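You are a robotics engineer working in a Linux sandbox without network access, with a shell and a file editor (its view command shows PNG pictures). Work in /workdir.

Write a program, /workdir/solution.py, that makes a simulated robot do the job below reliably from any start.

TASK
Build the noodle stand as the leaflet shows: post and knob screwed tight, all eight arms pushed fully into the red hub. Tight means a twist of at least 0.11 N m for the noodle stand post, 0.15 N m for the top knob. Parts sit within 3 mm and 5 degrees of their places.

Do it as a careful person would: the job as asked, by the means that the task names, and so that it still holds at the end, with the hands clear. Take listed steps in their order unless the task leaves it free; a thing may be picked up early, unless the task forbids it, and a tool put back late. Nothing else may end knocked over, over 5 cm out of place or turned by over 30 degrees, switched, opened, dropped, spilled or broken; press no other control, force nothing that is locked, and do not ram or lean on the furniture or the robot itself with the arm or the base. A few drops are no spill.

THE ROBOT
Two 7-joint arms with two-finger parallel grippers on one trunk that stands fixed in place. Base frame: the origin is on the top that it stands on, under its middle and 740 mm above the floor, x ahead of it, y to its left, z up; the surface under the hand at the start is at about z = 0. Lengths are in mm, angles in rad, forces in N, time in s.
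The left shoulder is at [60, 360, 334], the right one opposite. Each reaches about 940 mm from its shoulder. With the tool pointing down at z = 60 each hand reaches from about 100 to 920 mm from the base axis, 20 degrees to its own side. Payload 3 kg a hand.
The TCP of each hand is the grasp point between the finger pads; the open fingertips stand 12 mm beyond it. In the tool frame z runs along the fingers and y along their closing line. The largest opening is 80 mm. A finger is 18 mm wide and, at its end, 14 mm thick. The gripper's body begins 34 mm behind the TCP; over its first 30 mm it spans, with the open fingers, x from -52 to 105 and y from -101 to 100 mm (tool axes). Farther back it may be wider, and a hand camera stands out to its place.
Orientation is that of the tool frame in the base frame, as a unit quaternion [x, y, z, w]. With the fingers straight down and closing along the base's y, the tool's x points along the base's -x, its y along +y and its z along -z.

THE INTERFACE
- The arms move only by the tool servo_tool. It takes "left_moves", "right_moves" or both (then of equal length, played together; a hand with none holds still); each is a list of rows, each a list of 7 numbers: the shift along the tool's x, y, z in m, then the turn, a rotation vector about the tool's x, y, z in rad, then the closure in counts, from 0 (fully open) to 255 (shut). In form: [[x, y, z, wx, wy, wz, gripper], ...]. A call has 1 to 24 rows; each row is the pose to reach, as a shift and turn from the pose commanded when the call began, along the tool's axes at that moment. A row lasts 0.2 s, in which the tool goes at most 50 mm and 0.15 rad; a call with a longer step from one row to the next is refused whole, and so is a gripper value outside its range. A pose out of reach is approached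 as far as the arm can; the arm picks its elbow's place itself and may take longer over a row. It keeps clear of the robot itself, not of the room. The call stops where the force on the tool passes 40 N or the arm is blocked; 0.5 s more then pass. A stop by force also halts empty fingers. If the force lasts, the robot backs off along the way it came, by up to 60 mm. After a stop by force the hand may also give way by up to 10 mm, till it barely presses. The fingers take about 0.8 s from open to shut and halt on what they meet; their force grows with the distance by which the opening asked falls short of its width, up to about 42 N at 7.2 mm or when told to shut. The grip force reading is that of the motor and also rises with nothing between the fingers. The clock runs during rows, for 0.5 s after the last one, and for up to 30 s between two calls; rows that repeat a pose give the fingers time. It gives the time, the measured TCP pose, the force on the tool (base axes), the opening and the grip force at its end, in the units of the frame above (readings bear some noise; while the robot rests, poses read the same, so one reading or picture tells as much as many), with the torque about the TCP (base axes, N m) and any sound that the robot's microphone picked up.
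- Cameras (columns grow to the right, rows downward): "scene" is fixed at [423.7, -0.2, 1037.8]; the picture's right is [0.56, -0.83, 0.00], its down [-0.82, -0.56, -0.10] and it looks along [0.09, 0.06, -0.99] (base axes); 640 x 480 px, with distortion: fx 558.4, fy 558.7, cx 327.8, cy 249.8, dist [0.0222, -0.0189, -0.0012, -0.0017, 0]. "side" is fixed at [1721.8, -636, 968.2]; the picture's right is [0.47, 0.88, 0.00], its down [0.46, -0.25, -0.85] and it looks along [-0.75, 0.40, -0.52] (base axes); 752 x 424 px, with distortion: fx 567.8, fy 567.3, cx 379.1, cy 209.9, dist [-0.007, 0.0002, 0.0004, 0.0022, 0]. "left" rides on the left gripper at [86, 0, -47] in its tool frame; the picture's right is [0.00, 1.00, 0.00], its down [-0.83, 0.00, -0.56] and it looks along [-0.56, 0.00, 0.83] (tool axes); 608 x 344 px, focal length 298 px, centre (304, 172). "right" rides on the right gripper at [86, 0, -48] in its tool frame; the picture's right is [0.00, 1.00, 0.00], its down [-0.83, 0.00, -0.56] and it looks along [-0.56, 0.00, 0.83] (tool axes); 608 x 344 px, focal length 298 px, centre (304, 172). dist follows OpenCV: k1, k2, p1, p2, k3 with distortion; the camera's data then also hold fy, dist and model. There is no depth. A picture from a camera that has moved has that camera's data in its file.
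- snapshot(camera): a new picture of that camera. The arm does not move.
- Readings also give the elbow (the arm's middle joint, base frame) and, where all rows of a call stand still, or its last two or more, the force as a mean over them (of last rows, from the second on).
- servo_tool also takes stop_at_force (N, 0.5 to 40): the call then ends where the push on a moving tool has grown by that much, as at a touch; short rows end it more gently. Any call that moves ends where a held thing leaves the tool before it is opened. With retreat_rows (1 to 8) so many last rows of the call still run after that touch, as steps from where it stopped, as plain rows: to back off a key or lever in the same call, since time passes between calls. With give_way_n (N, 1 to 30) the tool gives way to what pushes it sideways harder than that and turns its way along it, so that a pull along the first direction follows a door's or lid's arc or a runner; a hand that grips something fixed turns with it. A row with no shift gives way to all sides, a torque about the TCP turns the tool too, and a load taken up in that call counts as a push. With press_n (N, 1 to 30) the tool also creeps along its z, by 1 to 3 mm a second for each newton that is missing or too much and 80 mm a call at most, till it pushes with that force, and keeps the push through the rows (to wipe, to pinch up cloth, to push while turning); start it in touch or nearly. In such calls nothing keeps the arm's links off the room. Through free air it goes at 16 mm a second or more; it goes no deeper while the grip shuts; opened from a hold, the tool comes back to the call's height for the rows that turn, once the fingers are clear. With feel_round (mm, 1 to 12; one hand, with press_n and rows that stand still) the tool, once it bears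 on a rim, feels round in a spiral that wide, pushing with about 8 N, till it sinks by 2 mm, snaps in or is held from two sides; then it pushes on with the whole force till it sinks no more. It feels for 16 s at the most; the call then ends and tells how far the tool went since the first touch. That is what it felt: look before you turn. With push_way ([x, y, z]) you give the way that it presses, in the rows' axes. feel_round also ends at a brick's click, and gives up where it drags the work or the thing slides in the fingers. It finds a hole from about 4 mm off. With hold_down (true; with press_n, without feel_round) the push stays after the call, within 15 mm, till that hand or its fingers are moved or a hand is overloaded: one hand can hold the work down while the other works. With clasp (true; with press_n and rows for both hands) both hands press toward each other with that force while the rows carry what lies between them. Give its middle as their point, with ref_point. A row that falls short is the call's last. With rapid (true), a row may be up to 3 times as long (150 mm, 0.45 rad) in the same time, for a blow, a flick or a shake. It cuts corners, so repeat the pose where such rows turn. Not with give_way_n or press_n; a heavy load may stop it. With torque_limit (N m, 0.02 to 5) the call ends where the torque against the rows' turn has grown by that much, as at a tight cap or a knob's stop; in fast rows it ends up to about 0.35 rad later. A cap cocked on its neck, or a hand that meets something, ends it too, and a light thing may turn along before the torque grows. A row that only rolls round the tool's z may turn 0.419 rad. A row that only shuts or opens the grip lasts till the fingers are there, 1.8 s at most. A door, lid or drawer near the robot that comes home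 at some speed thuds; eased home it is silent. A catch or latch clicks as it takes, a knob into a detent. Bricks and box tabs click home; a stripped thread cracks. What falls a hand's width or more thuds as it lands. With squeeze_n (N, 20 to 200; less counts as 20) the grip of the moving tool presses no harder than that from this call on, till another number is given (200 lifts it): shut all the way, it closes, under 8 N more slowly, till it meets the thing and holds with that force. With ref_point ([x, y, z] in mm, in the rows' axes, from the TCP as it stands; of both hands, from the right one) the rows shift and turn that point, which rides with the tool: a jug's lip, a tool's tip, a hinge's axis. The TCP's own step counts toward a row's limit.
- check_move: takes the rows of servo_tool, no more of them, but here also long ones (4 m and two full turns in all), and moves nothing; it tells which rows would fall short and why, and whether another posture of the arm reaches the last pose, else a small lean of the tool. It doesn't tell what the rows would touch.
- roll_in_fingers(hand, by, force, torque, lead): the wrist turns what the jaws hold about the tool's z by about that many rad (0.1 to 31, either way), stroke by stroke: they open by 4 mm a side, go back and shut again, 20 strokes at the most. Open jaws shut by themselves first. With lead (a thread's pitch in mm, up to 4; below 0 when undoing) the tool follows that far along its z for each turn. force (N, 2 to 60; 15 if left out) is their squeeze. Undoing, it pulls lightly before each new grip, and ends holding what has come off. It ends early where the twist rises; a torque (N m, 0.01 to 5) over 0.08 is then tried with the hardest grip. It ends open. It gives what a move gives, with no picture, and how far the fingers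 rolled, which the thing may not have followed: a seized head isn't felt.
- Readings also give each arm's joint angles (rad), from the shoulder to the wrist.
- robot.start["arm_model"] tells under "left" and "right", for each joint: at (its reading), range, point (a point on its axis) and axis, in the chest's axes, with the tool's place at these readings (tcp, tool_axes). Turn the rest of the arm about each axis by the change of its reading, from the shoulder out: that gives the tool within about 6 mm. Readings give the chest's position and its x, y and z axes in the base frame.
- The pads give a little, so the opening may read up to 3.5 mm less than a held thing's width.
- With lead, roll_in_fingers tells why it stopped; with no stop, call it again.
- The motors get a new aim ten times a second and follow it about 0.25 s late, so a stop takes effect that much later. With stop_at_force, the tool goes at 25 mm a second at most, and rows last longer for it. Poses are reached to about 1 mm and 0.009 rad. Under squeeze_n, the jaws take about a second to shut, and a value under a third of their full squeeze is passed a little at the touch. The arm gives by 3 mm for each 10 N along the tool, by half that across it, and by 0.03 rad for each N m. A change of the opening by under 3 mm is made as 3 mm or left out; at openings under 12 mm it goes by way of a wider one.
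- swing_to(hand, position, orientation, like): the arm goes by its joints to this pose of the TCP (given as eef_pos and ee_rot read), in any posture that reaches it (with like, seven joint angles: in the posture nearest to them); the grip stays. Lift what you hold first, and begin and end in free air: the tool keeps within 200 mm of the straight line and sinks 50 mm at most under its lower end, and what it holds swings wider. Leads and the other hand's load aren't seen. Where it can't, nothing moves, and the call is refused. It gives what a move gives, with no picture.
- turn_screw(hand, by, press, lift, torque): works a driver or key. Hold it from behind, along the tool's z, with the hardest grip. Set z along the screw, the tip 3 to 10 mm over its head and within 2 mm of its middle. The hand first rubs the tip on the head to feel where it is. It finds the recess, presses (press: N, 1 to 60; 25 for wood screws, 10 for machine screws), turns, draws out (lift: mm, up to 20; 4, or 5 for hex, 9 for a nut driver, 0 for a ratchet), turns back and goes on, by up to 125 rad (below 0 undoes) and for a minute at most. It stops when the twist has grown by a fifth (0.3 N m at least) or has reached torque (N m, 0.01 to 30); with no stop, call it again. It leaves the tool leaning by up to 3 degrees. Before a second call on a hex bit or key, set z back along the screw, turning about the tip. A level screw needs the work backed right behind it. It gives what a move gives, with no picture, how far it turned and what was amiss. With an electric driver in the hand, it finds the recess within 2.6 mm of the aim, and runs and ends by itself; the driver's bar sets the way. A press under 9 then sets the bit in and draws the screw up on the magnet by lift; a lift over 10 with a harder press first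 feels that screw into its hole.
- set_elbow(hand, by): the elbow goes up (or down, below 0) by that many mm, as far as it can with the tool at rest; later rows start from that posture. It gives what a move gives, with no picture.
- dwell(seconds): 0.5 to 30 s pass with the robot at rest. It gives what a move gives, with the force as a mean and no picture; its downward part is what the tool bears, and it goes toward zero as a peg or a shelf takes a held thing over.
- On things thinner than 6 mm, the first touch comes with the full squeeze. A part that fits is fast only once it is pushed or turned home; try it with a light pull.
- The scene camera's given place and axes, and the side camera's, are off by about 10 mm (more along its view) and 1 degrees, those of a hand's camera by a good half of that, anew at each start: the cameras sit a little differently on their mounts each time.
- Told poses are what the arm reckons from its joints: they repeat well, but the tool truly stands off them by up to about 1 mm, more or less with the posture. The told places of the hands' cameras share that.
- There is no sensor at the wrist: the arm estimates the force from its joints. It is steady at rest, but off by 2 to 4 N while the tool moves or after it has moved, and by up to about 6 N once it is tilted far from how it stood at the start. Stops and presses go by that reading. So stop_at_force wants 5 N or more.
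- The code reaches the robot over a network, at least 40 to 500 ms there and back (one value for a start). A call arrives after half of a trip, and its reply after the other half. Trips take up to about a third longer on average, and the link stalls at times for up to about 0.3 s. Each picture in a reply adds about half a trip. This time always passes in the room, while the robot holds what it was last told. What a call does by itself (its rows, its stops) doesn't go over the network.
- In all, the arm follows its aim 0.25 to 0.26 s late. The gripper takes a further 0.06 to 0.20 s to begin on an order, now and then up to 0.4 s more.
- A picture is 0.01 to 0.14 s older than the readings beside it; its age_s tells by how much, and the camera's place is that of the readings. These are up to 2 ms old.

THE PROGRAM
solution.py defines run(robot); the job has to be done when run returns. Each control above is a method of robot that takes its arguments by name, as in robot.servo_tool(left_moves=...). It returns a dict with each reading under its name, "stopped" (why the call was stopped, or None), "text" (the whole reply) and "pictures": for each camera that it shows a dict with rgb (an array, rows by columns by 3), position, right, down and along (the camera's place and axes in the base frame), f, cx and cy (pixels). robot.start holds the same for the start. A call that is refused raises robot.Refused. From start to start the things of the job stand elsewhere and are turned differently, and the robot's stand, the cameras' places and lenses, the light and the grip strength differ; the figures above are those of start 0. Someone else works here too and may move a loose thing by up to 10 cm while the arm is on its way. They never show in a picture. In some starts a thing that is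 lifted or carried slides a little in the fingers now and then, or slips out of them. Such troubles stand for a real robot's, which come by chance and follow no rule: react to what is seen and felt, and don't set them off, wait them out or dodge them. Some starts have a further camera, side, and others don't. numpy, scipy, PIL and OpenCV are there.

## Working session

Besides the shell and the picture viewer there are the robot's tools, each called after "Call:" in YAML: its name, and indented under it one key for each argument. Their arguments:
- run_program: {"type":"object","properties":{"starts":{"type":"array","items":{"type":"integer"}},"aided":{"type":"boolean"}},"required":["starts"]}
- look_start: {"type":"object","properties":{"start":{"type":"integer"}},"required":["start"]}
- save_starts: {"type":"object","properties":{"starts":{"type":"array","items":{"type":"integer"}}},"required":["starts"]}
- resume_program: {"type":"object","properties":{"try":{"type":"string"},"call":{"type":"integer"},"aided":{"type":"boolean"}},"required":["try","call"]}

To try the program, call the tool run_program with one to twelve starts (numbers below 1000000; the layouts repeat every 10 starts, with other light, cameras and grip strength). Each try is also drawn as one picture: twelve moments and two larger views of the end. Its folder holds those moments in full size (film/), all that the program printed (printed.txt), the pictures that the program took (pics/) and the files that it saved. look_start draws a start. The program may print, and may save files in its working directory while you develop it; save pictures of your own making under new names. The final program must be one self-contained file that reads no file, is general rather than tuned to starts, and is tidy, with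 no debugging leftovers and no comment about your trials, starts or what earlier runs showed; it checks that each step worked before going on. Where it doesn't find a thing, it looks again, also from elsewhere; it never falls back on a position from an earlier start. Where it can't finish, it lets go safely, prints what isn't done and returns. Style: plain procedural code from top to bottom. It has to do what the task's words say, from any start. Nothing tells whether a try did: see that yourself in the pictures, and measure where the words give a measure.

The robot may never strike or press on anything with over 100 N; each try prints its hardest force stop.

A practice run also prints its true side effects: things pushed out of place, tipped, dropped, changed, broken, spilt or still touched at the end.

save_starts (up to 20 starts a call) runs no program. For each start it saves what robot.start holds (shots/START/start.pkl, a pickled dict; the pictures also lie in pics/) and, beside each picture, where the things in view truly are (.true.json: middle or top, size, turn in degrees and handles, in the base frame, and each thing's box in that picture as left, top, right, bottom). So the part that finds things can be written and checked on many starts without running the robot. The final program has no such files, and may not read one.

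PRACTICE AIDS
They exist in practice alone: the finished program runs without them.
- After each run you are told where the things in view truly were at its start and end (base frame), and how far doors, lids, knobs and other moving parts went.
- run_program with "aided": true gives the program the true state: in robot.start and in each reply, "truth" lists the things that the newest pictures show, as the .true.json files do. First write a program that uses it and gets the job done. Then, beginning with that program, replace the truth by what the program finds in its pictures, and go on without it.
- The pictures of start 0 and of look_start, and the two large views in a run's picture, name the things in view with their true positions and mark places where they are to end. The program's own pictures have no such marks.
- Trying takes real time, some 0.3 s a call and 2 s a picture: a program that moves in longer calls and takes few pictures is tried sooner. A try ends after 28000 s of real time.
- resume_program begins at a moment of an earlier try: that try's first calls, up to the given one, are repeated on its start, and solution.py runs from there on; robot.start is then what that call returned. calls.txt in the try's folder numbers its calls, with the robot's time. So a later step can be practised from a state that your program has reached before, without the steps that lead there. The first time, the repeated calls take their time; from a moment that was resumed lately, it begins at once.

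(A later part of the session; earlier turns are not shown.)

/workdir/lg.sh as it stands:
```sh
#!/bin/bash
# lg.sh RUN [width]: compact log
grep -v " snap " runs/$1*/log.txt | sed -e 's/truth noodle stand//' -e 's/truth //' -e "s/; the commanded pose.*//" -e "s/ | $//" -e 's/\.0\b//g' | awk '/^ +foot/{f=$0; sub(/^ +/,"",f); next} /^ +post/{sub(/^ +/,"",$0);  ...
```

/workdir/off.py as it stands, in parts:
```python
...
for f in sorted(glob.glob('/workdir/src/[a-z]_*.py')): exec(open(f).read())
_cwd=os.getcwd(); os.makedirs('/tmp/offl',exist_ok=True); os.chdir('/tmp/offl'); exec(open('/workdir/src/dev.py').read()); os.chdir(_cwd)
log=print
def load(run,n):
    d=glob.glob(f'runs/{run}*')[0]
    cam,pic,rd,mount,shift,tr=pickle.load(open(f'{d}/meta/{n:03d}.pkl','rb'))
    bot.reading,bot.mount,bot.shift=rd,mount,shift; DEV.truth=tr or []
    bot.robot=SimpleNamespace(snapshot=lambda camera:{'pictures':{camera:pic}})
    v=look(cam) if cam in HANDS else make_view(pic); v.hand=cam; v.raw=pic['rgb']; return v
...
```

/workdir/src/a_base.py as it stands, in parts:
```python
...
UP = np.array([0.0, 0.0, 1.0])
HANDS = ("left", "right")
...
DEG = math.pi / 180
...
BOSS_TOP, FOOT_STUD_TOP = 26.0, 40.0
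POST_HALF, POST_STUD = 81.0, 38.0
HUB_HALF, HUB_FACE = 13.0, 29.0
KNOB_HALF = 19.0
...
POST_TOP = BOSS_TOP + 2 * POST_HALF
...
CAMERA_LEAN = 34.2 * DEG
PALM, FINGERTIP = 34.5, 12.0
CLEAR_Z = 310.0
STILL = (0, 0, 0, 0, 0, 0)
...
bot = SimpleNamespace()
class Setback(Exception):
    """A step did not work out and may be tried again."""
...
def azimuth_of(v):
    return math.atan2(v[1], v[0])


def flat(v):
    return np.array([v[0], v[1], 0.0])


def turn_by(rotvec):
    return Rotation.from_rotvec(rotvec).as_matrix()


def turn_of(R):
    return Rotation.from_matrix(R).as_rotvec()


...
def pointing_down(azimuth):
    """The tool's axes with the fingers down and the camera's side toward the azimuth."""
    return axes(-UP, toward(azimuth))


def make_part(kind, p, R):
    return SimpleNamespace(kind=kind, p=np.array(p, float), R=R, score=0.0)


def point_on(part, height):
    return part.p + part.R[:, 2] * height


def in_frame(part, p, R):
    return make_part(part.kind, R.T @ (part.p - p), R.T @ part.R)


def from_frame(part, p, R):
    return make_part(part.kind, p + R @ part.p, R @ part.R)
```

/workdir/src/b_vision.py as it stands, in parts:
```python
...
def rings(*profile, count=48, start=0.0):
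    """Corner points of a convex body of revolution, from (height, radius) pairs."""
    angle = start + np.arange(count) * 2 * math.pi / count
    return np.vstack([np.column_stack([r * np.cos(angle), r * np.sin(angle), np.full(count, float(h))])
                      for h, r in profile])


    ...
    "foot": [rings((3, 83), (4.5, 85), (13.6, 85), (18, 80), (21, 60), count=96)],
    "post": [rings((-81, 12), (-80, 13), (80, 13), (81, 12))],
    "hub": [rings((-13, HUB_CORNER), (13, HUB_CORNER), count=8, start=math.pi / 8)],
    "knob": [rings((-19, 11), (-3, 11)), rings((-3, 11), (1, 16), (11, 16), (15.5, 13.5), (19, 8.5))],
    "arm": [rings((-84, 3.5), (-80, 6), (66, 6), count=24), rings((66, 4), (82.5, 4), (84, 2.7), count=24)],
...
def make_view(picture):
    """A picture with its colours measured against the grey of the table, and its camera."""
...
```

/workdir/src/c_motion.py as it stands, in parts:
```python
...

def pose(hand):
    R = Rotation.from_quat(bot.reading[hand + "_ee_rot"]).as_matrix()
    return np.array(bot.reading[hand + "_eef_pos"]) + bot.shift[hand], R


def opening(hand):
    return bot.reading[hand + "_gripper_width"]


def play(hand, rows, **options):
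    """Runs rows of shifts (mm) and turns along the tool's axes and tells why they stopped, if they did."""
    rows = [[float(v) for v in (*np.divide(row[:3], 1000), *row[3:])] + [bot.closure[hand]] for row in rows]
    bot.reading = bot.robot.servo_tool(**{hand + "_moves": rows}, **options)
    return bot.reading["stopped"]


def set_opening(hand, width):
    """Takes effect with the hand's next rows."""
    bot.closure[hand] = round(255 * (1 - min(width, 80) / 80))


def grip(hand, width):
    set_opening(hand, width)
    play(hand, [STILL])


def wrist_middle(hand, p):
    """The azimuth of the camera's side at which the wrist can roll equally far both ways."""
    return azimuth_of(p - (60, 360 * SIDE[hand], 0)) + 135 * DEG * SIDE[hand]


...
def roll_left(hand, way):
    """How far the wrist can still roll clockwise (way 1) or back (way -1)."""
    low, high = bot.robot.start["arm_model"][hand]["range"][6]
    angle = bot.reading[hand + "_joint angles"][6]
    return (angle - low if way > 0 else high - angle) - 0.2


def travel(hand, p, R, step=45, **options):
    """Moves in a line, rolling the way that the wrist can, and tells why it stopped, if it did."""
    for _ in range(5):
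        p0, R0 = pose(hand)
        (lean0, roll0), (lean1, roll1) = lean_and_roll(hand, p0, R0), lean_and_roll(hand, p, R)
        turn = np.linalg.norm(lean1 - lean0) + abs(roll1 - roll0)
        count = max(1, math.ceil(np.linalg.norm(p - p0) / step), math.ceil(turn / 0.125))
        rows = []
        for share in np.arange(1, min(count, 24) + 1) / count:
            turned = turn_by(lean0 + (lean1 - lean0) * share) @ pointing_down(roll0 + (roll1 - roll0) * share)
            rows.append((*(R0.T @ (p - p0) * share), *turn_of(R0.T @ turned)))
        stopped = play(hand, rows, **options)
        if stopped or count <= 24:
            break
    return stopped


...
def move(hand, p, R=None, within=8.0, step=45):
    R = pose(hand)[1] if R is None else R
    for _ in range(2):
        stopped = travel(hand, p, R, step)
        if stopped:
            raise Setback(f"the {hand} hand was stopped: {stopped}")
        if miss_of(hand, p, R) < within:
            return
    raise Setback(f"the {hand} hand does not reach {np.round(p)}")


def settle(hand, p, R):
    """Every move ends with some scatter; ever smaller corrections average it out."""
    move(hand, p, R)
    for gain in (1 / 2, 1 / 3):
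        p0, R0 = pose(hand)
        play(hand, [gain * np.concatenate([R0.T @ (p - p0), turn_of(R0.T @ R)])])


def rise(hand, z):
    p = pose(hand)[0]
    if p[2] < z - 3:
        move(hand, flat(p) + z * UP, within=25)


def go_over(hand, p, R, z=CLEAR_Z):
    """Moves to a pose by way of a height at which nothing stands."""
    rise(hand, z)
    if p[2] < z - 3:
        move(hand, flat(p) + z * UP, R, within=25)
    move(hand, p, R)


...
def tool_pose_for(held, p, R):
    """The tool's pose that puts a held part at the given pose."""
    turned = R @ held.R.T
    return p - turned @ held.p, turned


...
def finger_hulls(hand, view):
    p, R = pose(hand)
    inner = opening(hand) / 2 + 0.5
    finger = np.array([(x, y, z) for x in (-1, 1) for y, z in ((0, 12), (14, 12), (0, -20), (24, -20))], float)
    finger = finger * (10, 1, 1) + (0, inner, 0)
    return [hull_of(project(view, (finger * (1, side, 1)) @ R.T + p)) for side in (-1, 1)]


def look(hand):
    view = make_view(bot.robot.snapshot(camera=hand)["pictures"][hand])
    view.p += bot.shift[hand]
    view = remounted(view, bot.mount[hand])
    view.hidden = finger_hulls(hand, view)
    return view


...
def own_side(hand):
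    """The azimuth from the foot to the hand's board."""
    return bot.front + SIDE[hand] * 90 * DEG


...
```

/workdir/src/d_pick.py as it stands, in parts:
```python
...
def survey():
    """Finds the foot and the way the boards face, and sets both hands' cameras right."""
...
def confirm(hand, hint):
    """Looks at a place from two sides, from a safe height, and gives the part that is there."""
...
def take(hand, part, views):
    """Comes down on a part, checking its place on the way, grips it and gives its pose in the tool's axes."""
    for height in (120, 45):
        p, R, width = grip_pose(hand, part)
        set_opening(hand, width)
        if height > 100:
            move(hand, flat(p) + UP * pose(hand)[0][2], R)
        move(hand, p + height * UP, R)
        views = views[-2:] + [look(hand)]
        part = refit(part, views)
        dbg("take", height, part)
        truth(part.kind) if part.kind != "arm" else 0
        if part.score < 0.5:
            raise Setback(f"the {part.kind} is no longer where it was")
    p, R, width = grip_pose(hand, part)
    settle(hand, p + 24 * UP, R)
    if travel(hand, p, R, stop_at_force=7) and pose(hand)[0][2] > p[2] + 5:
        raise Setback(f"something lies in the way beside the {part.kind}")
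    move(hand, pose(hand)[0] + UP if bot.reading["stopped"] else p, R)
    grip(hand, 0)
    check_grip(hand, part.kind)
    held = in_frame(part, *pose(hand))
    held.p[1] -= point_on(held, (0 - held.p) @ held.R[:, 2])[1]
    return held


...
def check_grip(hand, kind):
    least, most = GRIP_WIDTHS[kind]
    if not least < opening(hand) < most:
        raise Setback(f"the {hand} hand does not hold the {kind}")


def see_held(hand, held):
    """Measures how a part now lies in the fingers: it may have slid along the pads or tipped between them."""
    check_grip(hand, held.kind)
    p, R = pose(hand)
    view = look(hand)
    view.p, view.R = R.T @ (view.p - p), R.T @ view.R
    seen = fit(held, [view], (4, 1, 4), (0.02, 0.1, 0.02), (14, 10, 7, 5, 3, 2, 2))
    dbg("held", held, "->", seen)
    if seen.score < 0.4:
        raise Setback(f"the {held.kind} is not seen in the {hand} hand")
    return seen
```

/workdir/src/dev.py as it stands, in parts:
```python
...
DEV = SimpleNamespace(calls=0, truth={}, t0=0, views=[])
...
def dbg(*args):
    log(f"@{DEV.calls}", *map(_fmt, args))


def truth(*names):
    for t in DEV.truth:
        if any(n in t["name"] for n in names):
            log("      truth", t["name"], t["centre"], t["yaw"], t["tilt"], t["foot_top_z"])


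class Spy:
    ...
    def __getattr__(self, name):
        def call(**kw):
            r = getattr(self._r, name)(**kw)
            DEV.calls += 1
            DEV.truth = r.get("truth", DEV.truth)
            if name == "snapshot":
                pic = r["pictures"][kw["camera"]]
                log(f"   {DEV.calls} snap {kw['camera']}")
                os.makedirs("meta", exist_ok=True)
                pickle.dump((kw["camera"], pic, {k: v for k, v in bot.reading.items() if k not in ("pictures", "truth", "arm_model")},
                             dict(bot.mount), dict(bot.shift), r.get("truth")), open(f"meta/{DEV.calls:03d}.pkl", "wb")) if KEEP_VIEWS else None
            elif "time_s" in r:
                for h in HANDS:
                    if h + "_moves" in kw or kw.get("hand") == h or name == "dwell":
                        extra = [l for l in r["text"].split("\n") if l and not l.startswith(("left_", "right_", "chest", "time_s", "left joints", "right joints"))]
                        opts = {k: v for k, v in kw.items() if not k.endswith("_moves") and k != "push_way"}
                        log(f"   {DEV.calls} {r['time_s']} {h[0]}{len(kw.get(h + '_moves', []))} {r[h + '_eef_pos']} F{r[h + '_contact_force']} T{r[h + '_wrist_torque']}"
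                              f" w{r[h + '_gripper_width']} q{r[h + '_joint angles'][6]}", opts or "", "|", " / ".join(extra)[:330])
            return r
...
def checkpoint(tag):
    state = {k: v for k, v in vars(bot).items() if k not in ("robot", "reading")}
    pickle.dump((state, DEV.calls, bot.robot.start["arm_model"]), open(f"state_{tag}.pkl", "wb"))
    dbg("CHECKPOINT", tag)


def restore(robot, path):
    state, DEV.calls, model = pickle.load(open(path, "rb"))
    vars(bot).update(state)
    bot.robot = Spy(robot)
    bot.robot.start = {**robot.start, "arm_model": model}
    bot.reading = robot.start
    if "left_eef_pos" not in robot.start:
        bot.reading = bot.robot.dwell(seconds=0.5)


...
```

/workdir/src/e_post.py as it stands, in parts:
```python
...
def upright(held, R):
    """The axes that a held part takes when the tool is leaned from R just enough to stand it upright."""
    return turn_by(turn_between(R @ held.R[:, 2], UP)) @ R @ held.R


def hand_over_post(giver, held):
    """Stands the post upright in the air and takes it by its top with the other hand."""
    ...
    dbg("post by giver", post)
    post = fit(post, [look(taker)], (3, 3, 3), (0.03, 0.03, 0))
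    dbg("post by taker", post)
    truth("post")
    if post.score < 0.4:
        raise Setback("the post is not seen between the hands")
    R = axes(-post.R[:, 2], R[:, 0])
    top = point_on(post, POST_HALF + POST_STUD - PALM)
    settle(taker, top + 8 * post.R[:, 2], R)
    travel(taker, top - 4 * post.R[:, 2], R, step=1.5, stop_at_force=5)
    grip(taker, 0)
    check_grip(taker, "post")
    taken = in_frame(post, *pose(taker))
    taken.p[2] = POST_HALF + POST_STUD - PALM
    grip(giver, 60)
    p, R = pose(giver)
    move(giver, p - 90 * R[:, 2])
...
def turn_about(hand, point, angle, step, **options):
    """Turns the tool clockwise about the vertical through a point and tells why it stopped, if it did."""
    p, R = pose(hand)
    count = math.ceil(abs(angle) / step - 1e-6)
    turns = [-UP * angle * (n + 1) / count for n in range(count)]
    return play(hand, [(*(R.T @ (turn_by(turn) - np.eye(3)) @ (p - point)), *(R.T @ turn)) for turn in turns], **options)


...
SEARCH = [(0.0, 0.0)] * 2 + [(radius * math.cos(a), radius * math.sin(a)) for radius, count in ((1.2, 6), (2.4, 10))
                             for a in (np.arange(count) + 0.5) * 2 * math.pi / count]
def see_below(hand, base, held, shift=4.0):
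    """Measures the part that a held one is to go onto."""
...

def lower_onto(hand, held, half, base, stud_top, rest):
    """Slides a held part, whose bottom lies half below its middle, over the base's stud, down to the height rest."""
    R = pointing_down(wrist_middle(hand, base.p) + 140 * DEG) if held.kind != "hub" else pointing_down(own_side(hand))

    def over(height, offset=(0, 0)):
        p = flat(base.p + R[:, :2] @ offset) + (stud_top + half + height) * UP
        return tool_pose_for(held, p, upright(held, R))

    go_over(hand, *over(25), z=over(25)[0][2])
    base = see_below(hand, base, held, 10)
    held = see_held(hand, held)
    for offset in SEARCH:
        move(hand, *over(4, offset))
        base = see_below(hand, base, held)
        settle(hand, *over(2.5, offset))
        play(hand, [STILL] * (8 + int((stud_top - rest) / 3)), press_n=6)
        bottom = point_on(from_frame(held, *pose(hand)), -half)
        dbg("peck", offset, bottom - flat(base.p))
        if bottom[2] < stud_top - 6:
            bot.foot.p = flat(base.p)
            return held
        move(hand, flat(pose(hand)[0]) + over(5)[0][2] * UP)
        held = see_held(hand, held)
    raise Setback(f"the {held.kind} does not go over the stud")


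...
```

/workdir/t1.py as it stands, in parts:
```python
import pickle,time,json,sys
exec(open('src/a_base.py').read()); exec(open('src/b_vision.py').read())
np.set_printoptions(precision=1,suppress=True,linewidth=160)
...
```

View /workdir/v/a.png

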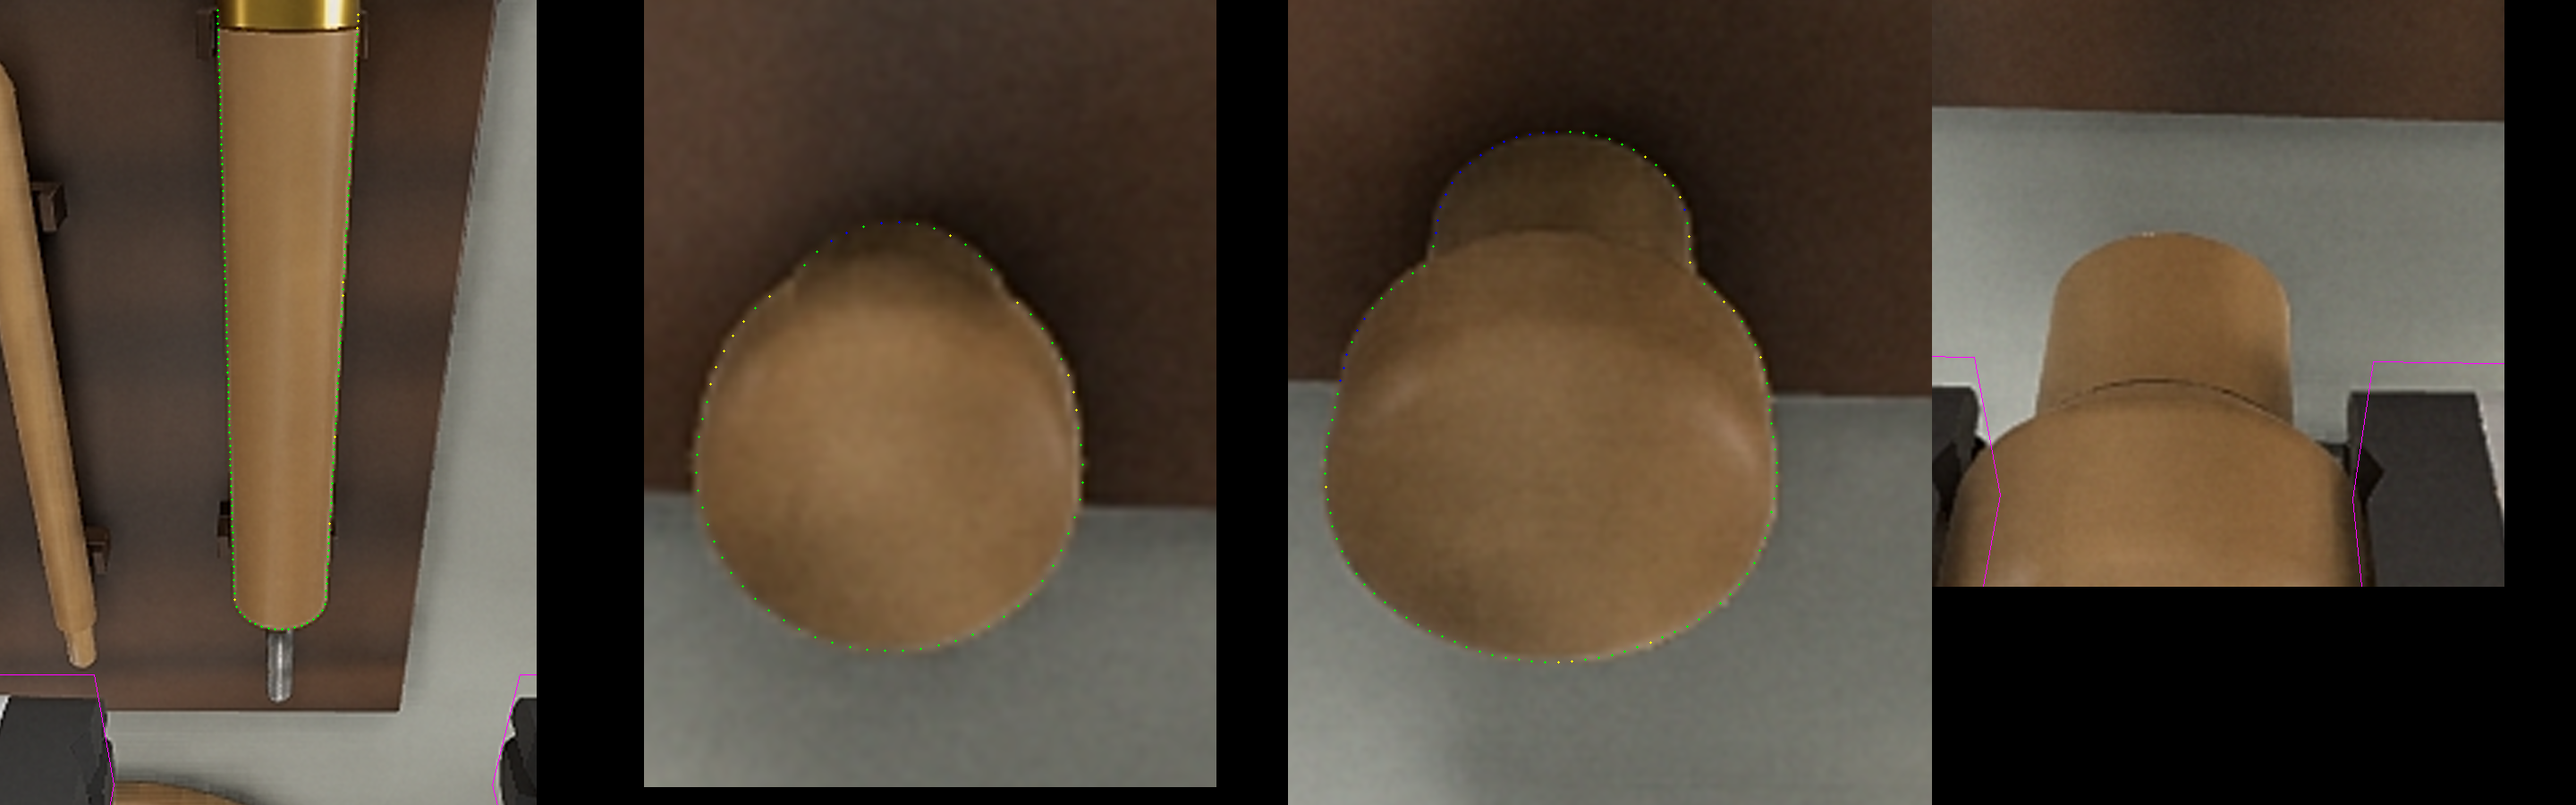

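```bash
cd /workdir && python3 - <<'E'
def sub(f,*pairs):
    s=open(f).read()
    for a,b in pairs:
        assert a in s,(f,a)
        s=s.replace(a,b)
    open(f,'w').write(s)
sub('src/a_base.py',("POST_HALF, POST_STUD = 81.0, 38.0","POST_HALF, POST_STUD = 80.0, 40.0"),("PALM, FINGERTIP = 34.5, 12.0","PALM = 34.0"))
sub('src/b_vision.py',("rings((-81, 12), (-80, 13), (80, 13), (81, 12))","rings((-80, 11.5), (-78.5, 13), (78.7, 13), (80, 11.7))"),
 ("""[rings((-19, 11), (-3, 11)), rings((-3, 11), (1, 16), (11, 16), (15.5, 13.5), (19, 8.5))],""",
  """[rings((-19, 11), (-3, 11)), rings((-3, 11), (0, 14.5), (2, 16), (10, 16), (13, 15.2), (19, 8.5))],"""))
s=open('src/c_motion.py').read()
a=s.index("def pose(hand):"); b=s.index("def opening(hand)")
s=s[:a]+'''def note_pose(hand):
    R = Rotation.from_quat(bot.reading[hand + "_ee_rot"]).as_matrix()
    bot.told[hand] = np.array(bot.reading[hand + "_eef_pos"]), R


def pose(hand):
    p, R = bot.told[hand]
    return p + bot.shift[hand], R


def aim(hand):
    """The pose last commanded, from which the next rows count."""
    p, R = bot.aim[hand]
    return p + bot.shift[hand], R


'''+s[b:]
a=s.index("def play("); b=s.index("def set_opening")
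s=s[:a]+'''def play(hand, rows, **options):
    """Runs rows of shifts (mm) and turns along the tool's axes and tells why they stopped, if they did.

    The commanded pose is not told. It is reckoned from the rows and drawn toward the readings, which scatter.
    """
    p, R = bot.aim[hand]
    p, R = p + R @ rows[-1][:3], R @ turn_by(rows[-1][3:])
    moves = [[float(v) for v in (*np.divide(row[:3], 1000), *row[3:])] + [bot.closure[hand]] for row in rows]
    bot.reading = bot.robot.servo_tool(**{hand + "_moves": moves}, **options)
    note_pose(hand)
    shift, turn = bot.told[hand][0] - p, turn_of(R.T @ bot.told[hand][1])
    lost = bot.reading["stopped"] or "press_n" in options or np.linalg.norm(shift) + 100 * np.linalg.norm(turn) > 4
    gain = 1.0 if lost else 0.3 if np.any(rows[-1]) else 0.0
    bot.aim[hand] = p + gain * shift, R @ turn_by(gain * turn)
    return bot.reading["stopped"]


'''+s[b:]
a=s.index("def settle("); b=s.index("def rise(")
s=s[:a]+s[b:]
s=s.replace('''        p0, R0 = pose(hand)
        (lean0''','''        p0, R0 = aim(hand)
        (lean0''').replace("R = pose(hand)[1] if R is None else R","R = aim(hand)[1] if R is None else R")
s=s.replace('''    p = pose(hand)[0]
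    if p[2] < z - 3:''','''    p = aim(hand)[0]
    if p[2] < z - 3:''')
s=s.replace('''    view.p += bot.shift[hand]
''','''    bot.told[hand] = tool_pose_for(bot.camera[hand], view.p, view.R)
    view.p += bot.shift[hand]
''')
open('src/c_motion.py','w').write(s)
sub('src/d_pick.py',("settle(hand, p + 24 * UP, R)","move(hand, p + 24 * UP, R)"),
 ('''    p, R = pose(hand)
    view = look(hand)
    view.p''','''    view = look(hand)
    p, R = pose(hand)
    view.p'''))
s=open('src/e_post.py').read()
s=s.replace("settle(taker,","move(taker,").replace('''    p, R = pose(hand)
    count = math.ceil(abs''','''    p, R = aim(hand)
    count = math.ceil(abs''')
a=s.index("def lower_onto(")
s=s[:a]+'''def lower_onto(hand, held, half, base, stud_top):
    """Slides a held part, whose bottom lies half below its middle, a little way over the base's stud."""
    R = pointing_down(own_side(hand) if held.kind == "hub" else wrist_middle(hand, base.p) + 140 * DEG)

    def over(height, offset=(0, 0)):
        p = flat(base.p + R[:, :2] @ offset) + (stud_top + half + height) * UP
        return tool_pose_for(held, p, upright(held, R))

    go_over(hand, *over(25), z=over(25)[0][2])
    base = see_below(hand, base, held, 10)
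    for offset in SEARCH:
        held = see_held(hand, held)
        move(hand, *over(8, offset))
        base = see_below(hand, base, held)
        move(hand, *over(2.5, offset))
        play(hand, [STILL] * 12, press_n=6)
        bottom = point_on(from_frame(held, *pose(hand)), -half)
        dbg("peck", offset, bottom - flat(base.p))
        if bottom[2] < stud_top - 3.2:
            bot.foot.p = flat(base.p)
            return held
        rise(hand, over(14)[0][2])
    raise Setback(f"the {held.kind} does not go over the stud")


def level_tool(hand):
    return pointing_down(azimuth_of(aim(hand)[1][:, 0]))


def roll(hand, angle, step, **options):
    count = min(24, math.ceil(abs(angle) / step))
    return play(hand, [(0, 0, 0, 0, 0, angle * (n + 1) / count) for n in range(count)], **options)


def let_go_of_twist(hand):
    """Opens the fingers and gives the twist that they bore; the arm rests, so its reading's error drops out."""
    twist = bot.reading[hand + "_wrist_torque"][2]
    grip(hand, opening(hand) + 12)
    return twist - bot.reading[hand + "_wrist_torque"][2]


def grip_again(hand, kind, z, back):
    """Rolls the open hand back, clear of the stand's top, and grips it anew at the height z."""
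    move(hand, bot.foot.p + (z + 4) * UP, level_tool(hand))
    roll(hand, -min(back, roll_left(hand, -1)), 0.35)
    move(hand, bot.foot.p + z * UP, level_tool(hand))
    grip(hand, 0)
    check_grip(hand, kind)


def screw_home(hand, held):
    """Turns a part that sits on its stud till it bears a tight thread's twist, and leaves the hand open round it."""
    start = pose(hand)[0][2]
    for _ in range(2):
        turn_about(hand, from_frame(held, *aim(hand)).p, min(2.8, roll_left(hand, 1)), 0.14, press_n=6)
    dbg("first stroke sank", start - pose(hand)[0][2])
    bot.foot.p = flat(from_frame(held, *pose(hand)).p)
    z, twist = pose(hand)[0][2] + 1.5, let_go_of_twist(hand)
    for _ in range(18):
        near = twist > 0.08
        grip_again(hand, held.kind, z, 1.2 if near else 6)
        stopped = near or roll(hand, roll_left(hand, 1) - 0.3, 0.2, press_n=9, torque_limit=0.4)
        if stopped:
            roll(hand, 0.2, 0.02, press_n=13)
        bot.foot.p = flat(pose(hand)[0])
        z = max(z - 1.0, pose(hand)[0][2] + 0.5)
        twist = let_go_of_twist(hand)
        dbg("twist", twist)
        look(hand); truth("foot", held.kind)
        if twist > 0.21:
            return
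    raise Setback(f"the {held.kind} does not get tight")
'''
open('src/e_post.py','w').write(s)
sub('src/dev.py',('''        bot.reading = bot.robot.dwell(seconds=0.5)''','''        bot.reading = bot.robot.dwell(seconds=0.5)
        DEV.calls -= 1'''),
('dict(bot.mount), dict(bot.shift), r.get("truth"))','dict(bot.mount), dict(bot.shift), r.get("truth"), dict(bot.camera))'))
sub('off.py',("cam,pic,rd,mount,shift,tr=pickle.load(open(f'{d}/meta/{n:03d}.pkl','rb'))","cam,pic,rd,mount,shift,tr,bot.camera=pickle.load(open(f'{d}/meta/{n:03d}.pkl','rb')); bot.told={}"))
E
cat > exp/common.py <<'E'
def begin(robot):
    bot.robot, bot.reading = Spy(robot), robot.start
    bot.closure, bot.shift, bot.mount, bot.told, bot.aim, bot.camera = {}, {}, {}, {}, {}, {}
    for hand in HANDS:
        bot.closure[hand], bot.shift[hand], bot.mount[hand] = 0, np.zeros(3), np.zeros(6)
        note_pose(hand)
        bot.aim[hand] = bot.told[hand]
        view = make_view(robot.start["pictures"][hand])
        bot.camera[hand] = in_frame(make_part("camera", view.p, view.R), *bot.told[hand])
E
cat > exp/e5.py <<'E'
exec(open('/workdir/exp/common.py').read())
def run(robot):
    begin(robot)
    survey(); checkpoint("survey")
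    part, views = confirm("right", bot.hints["post"][0])
    held = take("right", part, views)
    held = hand_over_post("right", held)
    h = "left"
    held = lower_onto(h, see_held(h, held), POST_HALF, bot.foot, FOOT_STUD_TOP)
    screw_home(h, held); rise(h, CLEAR_Z); checkpoint("post")
    part, views = confirm(h, bot.hints["hub"][0])
    held = take(h, part, views)
    rise(h, 80); held = see_held(h, held)
    held = lower_onto(h, held, HUB_HALF, make_part("stand", bot.foot.p, np.eye(3)), POST_TOP+POST_STUD)
    p = aim(h)[0]; travel(h, p - UP*(from_frame(held,*pose(h)).p[2]-POST_TOP-HUB_HALF-3), aim(h)[1], step=4, stop_at_force=7)
    play(h,[STILL]*6,press_n=6)
    hub = from_frame(held, *pose(h)); dbg(hub)
    grip(h, 76); rise(h, CLEAR_Z); bot.hub = hub; look(h); truth("hub","foot"); checkpoint("hub")
    part, views = confirm(h, bot.hints["knob"][0])
    held = take(h, part, views)
    rise(h, 80); held = see_held(h, held)
    held = lower_onto(h, held, KNOB_HALF, hub, POST_TOP+POST_STUD)
    screw_home(h, held); look(h); truth("knob","foot","hub"); checkpoint("knob")
E
python3 build.py dev exp/e5.py
```

```text
931 lines
```

Call:
run_program:
  starts: [3]
  aided: true

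```text
start 3: the program ran to its end; ended at 359 s after 213 calls; force stops 0; side effects: none; picture: runs/015_start3/film.png
truly, at the start (base frame, mm): noodle stand foot middle [475.0, -120.0, 20.0], turned 82.0 degrees; arm hub middle [427.0, 85.0, 22.0], turned 90.0 degrees; drying arm middle [609.0, -372.0, 23.0], turned 2.0 degrees; drying arm middle [567.0, -374.0, 23.0], turned 2.0 degrees; drying arm middle [525.0, -375.0, 23.0], turned 2.0 degrees; drying arm middle [483.0, -376.0, 23.0], turned 2.0 degrees; drying arm middle [621.0, 151.0, 23.0], turned 180.0 degrees; drying arm middle [579.0, 151.0, 23.0], turned 180.0 degrees; drying arm middle [537.0, 151.0, 23.0], turned 180.0 degrees; drying arm middle [495.0, 151.0, 23.0], turned 180.0 degrees; noodle stand post middle [422.0, -387.0, 30.0], turned 2.0 degrees; top knob middle [409.0, 176.0, 28.0], turned 72.0 degrees; right noodle board middle [515.0, 155.0, 11.0], turned 90.0 degrees; left noodle board middle [503.0, -380.0, 13.0], turned 92.0 degrees; noodle stand leaflet middle [186.0, -11.0, 133.0], turned 84.0 degrees
truly, at the end (base frame, mm): noodle stand foot middle [482.0, -122.0, 20.0], turned 71.0 degrees; arm hub middle [482.0, -122.0, 199.0], turned 175.0 degrees; drying arm middle [608.0, -372.0, 23.0], turned 2.0 degrees; drying arm middle [566.0, -374.0, 23.0], turned 2.0 degrees; drying arm middle [524.0, -375.0, 23.0], turned 2.0 degrees; drying arm middle [482.0, -376.0, 23.0], turned 2.0 degrees; drying arm middle [621.0, 151.0, 23.0], turned -180.0 degrees; drying arm middle [579.0, 151.0, 23.0], turned -180.0 degrees; drying arm middle [537.0, 151.0, 23.0], turned -180.0 degrees; drying arm middle [495.0, 151.0, 23.0], turned -180.0 degrees; noodle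 stand post middle [482.0, -122.0, 126.0], turned -150.0 degrees; top knob middle [482.0, -122.0, 231.0], turned -91.0 degrees; noodle stand leaflet middle [186.0, -11.0, 133.0], turned 84.0 degrees; left noodle board middle [502.0, -380.0, 13.0], turned 92.0 degrees; right noodle board middle [515.0, 155.0, 11.0], turned 90.0 degrees; small yellow t-shirt middle [167.0, -579.0, 38.0], its own corners (two of the hem, then the upper outer ends) [[167.0, -568.0, 27.0], [153.0, -586.0, 5.0], [226.0, -602.0, 5.0], [85.0, -620.0, 7.0]], the middle of its top edge [160.0, -641.0, 5.0], 18% lying open
```

```bash
cd /workdir && ./lg.sh 015 | sed -n '/CHECKPOINT survey/,$p' | grep -E "^@|^      |press_n|stopped|sound|reach" | grep -v "take\|held" | cut -c1-150
```

```text
@31 CHECKPOINT survey
@36 confirm <post [ 423.69 -410.01   24.  ] z[-0.037, 0.999, 0.005] xaz-91.7 s0.91> [<post [ 423.2  -405.6    30.29] z[-0.036, 0.999, -0.001] xaz5.1 s
         post [422, -387, 30] 2 90 [16, 44]
         post [422, -387, 30] 2 90 [16, 44]
@51 post by giver <post [ 476.07 -149.19  189.37] z[0.004, -0, 1] xaz-86 s0.00>
         post [474, -150, 208] 86 1 [108, 309]
@62 below <foot [ 475.14 -119.17   -0.33] z[0, -0, 1] xaz-0 s0.98>
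@65 below <foot [ 475.29 -119.07   -0.45] z[0, -0, 1] xaz0 s0.98>
   67 105 l12 [475.6, -119, 195.8] F[-0.5, 2.2, 6.1] T[0.09, -0.19, 0.11] w25.3 q1.696 {'press_n': 6}
@67 peck [0.000, 0.000] [ 0.05  0.79 31.02]
   68 109.6 l20 [474.7, -119.3, 195] F[-1.2, 0.3, 7.2] T[-0.08, -0.02, 0.16] w25.3 q-0.942 {'press_n': 6}
   69 113.9 l18 [475.3, -118.6, 194.5] F[-0.2, 3.1, 6.2] T[-0.03, -0.12, -0.12] w25.3 q-3.255 {'press_n': 6}
@69 first stroke sank 1.300
   75 129 l24 [474.9, -119, 193.6] F[1, -0.7, 7.8] T[-0.14, -0.17, 0.22] w25.3 q-2.836 {'press_n': 9, 'torque_limit': 0.4}
@76 twist 0.020
        foot [475, -119, 20] 82 0 [0, 40] post [475, -119, 128] 10 0 [28, 228]
   82 142.4 l24 [476.3, -121.1, 192.6] F[1.6, -0.9, 10.6] T[-0.12, -0.18, 0.18] w25.3 q-2.834 {'press_n': 9, 'torque_limit': 0.4}
@83 twist -0.030
        foot [476, -121, 20] 79 0 [0, 40] post [476, -121, 127] 100 0 [27, 227]
   89 157.1 l24 [477.1, -121.5, 191.9] F[-0.5, 0.6, 10.3] T[-0.21, -0.08, 0.22] w25.3 q-2.826 {'press_n': 9, 'torque_limit': 0.4}
@90 twist 0.180
        foot [477, -121, 20] 78 0 [0, 40] post [477, -121, 126] -143 0 [26, 226]
   96 166.4 l10 [477.9, -121.3, 191.8] F[0.6, 1.6, 11.3] T[-0.16, 0.04, -0.02] w25.3 q-1.897 {'press_n': 13}
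@97 twist 0.250
        foot [478, -122, 20] 78 0 [0, 40] post [478, -122, 126] -144 0 [26, 226]
@99 CHECKPOINT post
@104 confirm <hub [425.56  85.52  24.  ] z[0, 0, 1] xaz0.5 s0.86> [<hub [427.32  85.37  22.03] z[0, 0, 1] xaz-0 s0.94>]
      arm hub [427, 85, 22] 90 0 [9, 35]
      arm hub [427, 85, 22] 90 0 [9, 35]
@118 below <stand [ 477.56 -120.67   -0.23] z[-0, -0, 1] xaz-0 s0.80>
@121 below <stand [ 477.58 -120.51   -0.38] z[-0, -0, 1] xaz-0 s0.78>
   123 197 l12 [478, -121, 220] F[0.4, 0.4, 0.6] T[-0.19, -0.06, 0.22] w58 q-0.415 {'press_n': 6}
@123 peck [0.000, 0.000] [  0.19  -0.35 204.87]
   125 200.3 l6 [478.4, -120.5, 202.3] F[-1.3, 1.9, 5.7] T[-0.14, -0.12, -0.07] w58 q-0.403 {'press_n': 6}
@125 <hub [ 478.18 -120.26  200.17] z[0, 0.004, 1] xaz91.7 s0.00>
      arm hub [478, -121, 199] -178 0 [186, 212]
@128 CHECKPOINT hub
@132 confirm <knob [404.96 177.73  24.  ] z[0, -0, 1] xaz-0 s0.94> [<knob [409.28 176.51  27.26] z[0, 0, 1] xaz0 s0.79>]
      top knob [409, 176, 28] 72 0 [9, 47]
      top knob [409, 176, 28] 72 0 [9, 47]
@147 below <hub [ 478.25 -120.46  200.27] z[0, 0.004, 1] xaz91.6 s0.98>
@150 below <hub [ 478.44 -120.73  200.22] z[0, 0.004, 1] xaz91.5 s0.97>
   152 237.4 l12 [478, -121.5, 247.7] F[-2.5, 0.1, 7.3] T[-0.08, 0.09, 0.19] w30.6 q1.073 {'press_n': 6}
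@152 peck [0.000, 0.000] [ -0.45  -1.1  221.55]
   153 242 l20 [478.3, -121.1, 246.6] F[-0.8, 1.5, 5.1] T[-0.11, -0.02, 0.02] w30.6 q-1.478 {'press_n': 6}
   154 245.7 l15 [478.1, -121.6, 246.1] F[-0.4, -0.2, 4.7] T[-0.25, -0.22, 0.03] w30.6 q-3.346 {'press_n': 6}
@154 first stroke sank 1.600
   160 260.6 l24 [478.1, -121.6, 244.9] F[-3.1, 4.7, 10] T[0.01, -0.02, 0.07] w30.4 q-2.831 {'press_n': 9, 'torque_limit': 0.4}
@161 twist 0.030
      top knob [478, -122, 237] 116 0 [218, 256]
   167 275.2 l24 [478.4, -121.7, 245.1] F[-2.8, 2.8, 7.9] T[0.03, -0.05, -0.06] w30.6 q-2.834 {'press_n': 9, 'torque_limit': 0.4}
@168 twist -0.040
      top knob [478, -122, 236] -154 0 [217, 255]
   174 288.6 l24 [478.4, -121.9, 244.6] F[-2.9, 3.4, 10.2] T[-0.13, -0.07, 0.12] w30.6 q-2.819 {'press_n': 9, 'torque_limit': 0.4}
@175 twist -0.020
      top knob [478, -122, 235] -64 0 [216, 254]
   181 302.5 l24 [478.6, -122.1, 243.5] F[-3.1, 3.9, 11.7] T[0.08, -0.05, 0.14] w30.6 q-2.833 {'press_n': 9, 'torque_limit': 0.4}
@182 twist 0.000
      top knob [479, -122, 234] 27 0 [215, 253]
   188 316.5 l24 [479.4, -121.9, 242.3] F[-1, 1.5, 9.4] T[0.16, 0.05, -0.05] w30.6 q-2.831 {'press_n': 9, 'torque_limit': 0.4}
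@189 twist -0.030
      top knob [479, -122, 233] 117 0 [214, 252]
   195 329.9 l24 [479.3, -121.6, 241.2] F[-0.9, 0.5, 7.7] T[0.06, 0.32, 0.13] w30.6 q-2.834 {'press_n': 9, 'torque_limit': 0.4}
@196 twist -0.020
      top knob [479, -122, 232] -153 0 [213, 251]
   202 343.7 l24 [480.2, -121.9, 241] F[1.1, 0.9, 9.8] T[-0.09, -0.02, -0.04] w30.6 q-2.826 {'press_n': 9, 'torque_limit': 0.4}
@203 twist 0.000
      top knob [481, -122, 231] -63 0 [212, 250]
   209 354.8 l24 [480.3, -122.1, 237.3] F[0.1, 0.9, 0] T[0, -0.02, 0.21] w30.6 q0.356 {'press_n': 9, 'torque_limit': 0.4} | stopped in row 7 (left han
   210 357.5 l10 [482, -122.5, 235.5] F[-3, 3, 12.1] T[-0.18, -0.11, 0.42] w30.6 q0.169 {'press_n': 13}
@211 twist 0.240
      top knob [482, -122, 231] -91 0 [212, 250]
      arm hub [482, -122, 199] 175 0 [186, 212]
      top knob [482, -122, 231] -91 0 [212, 250]
@213 CHECKPOINT knob
```

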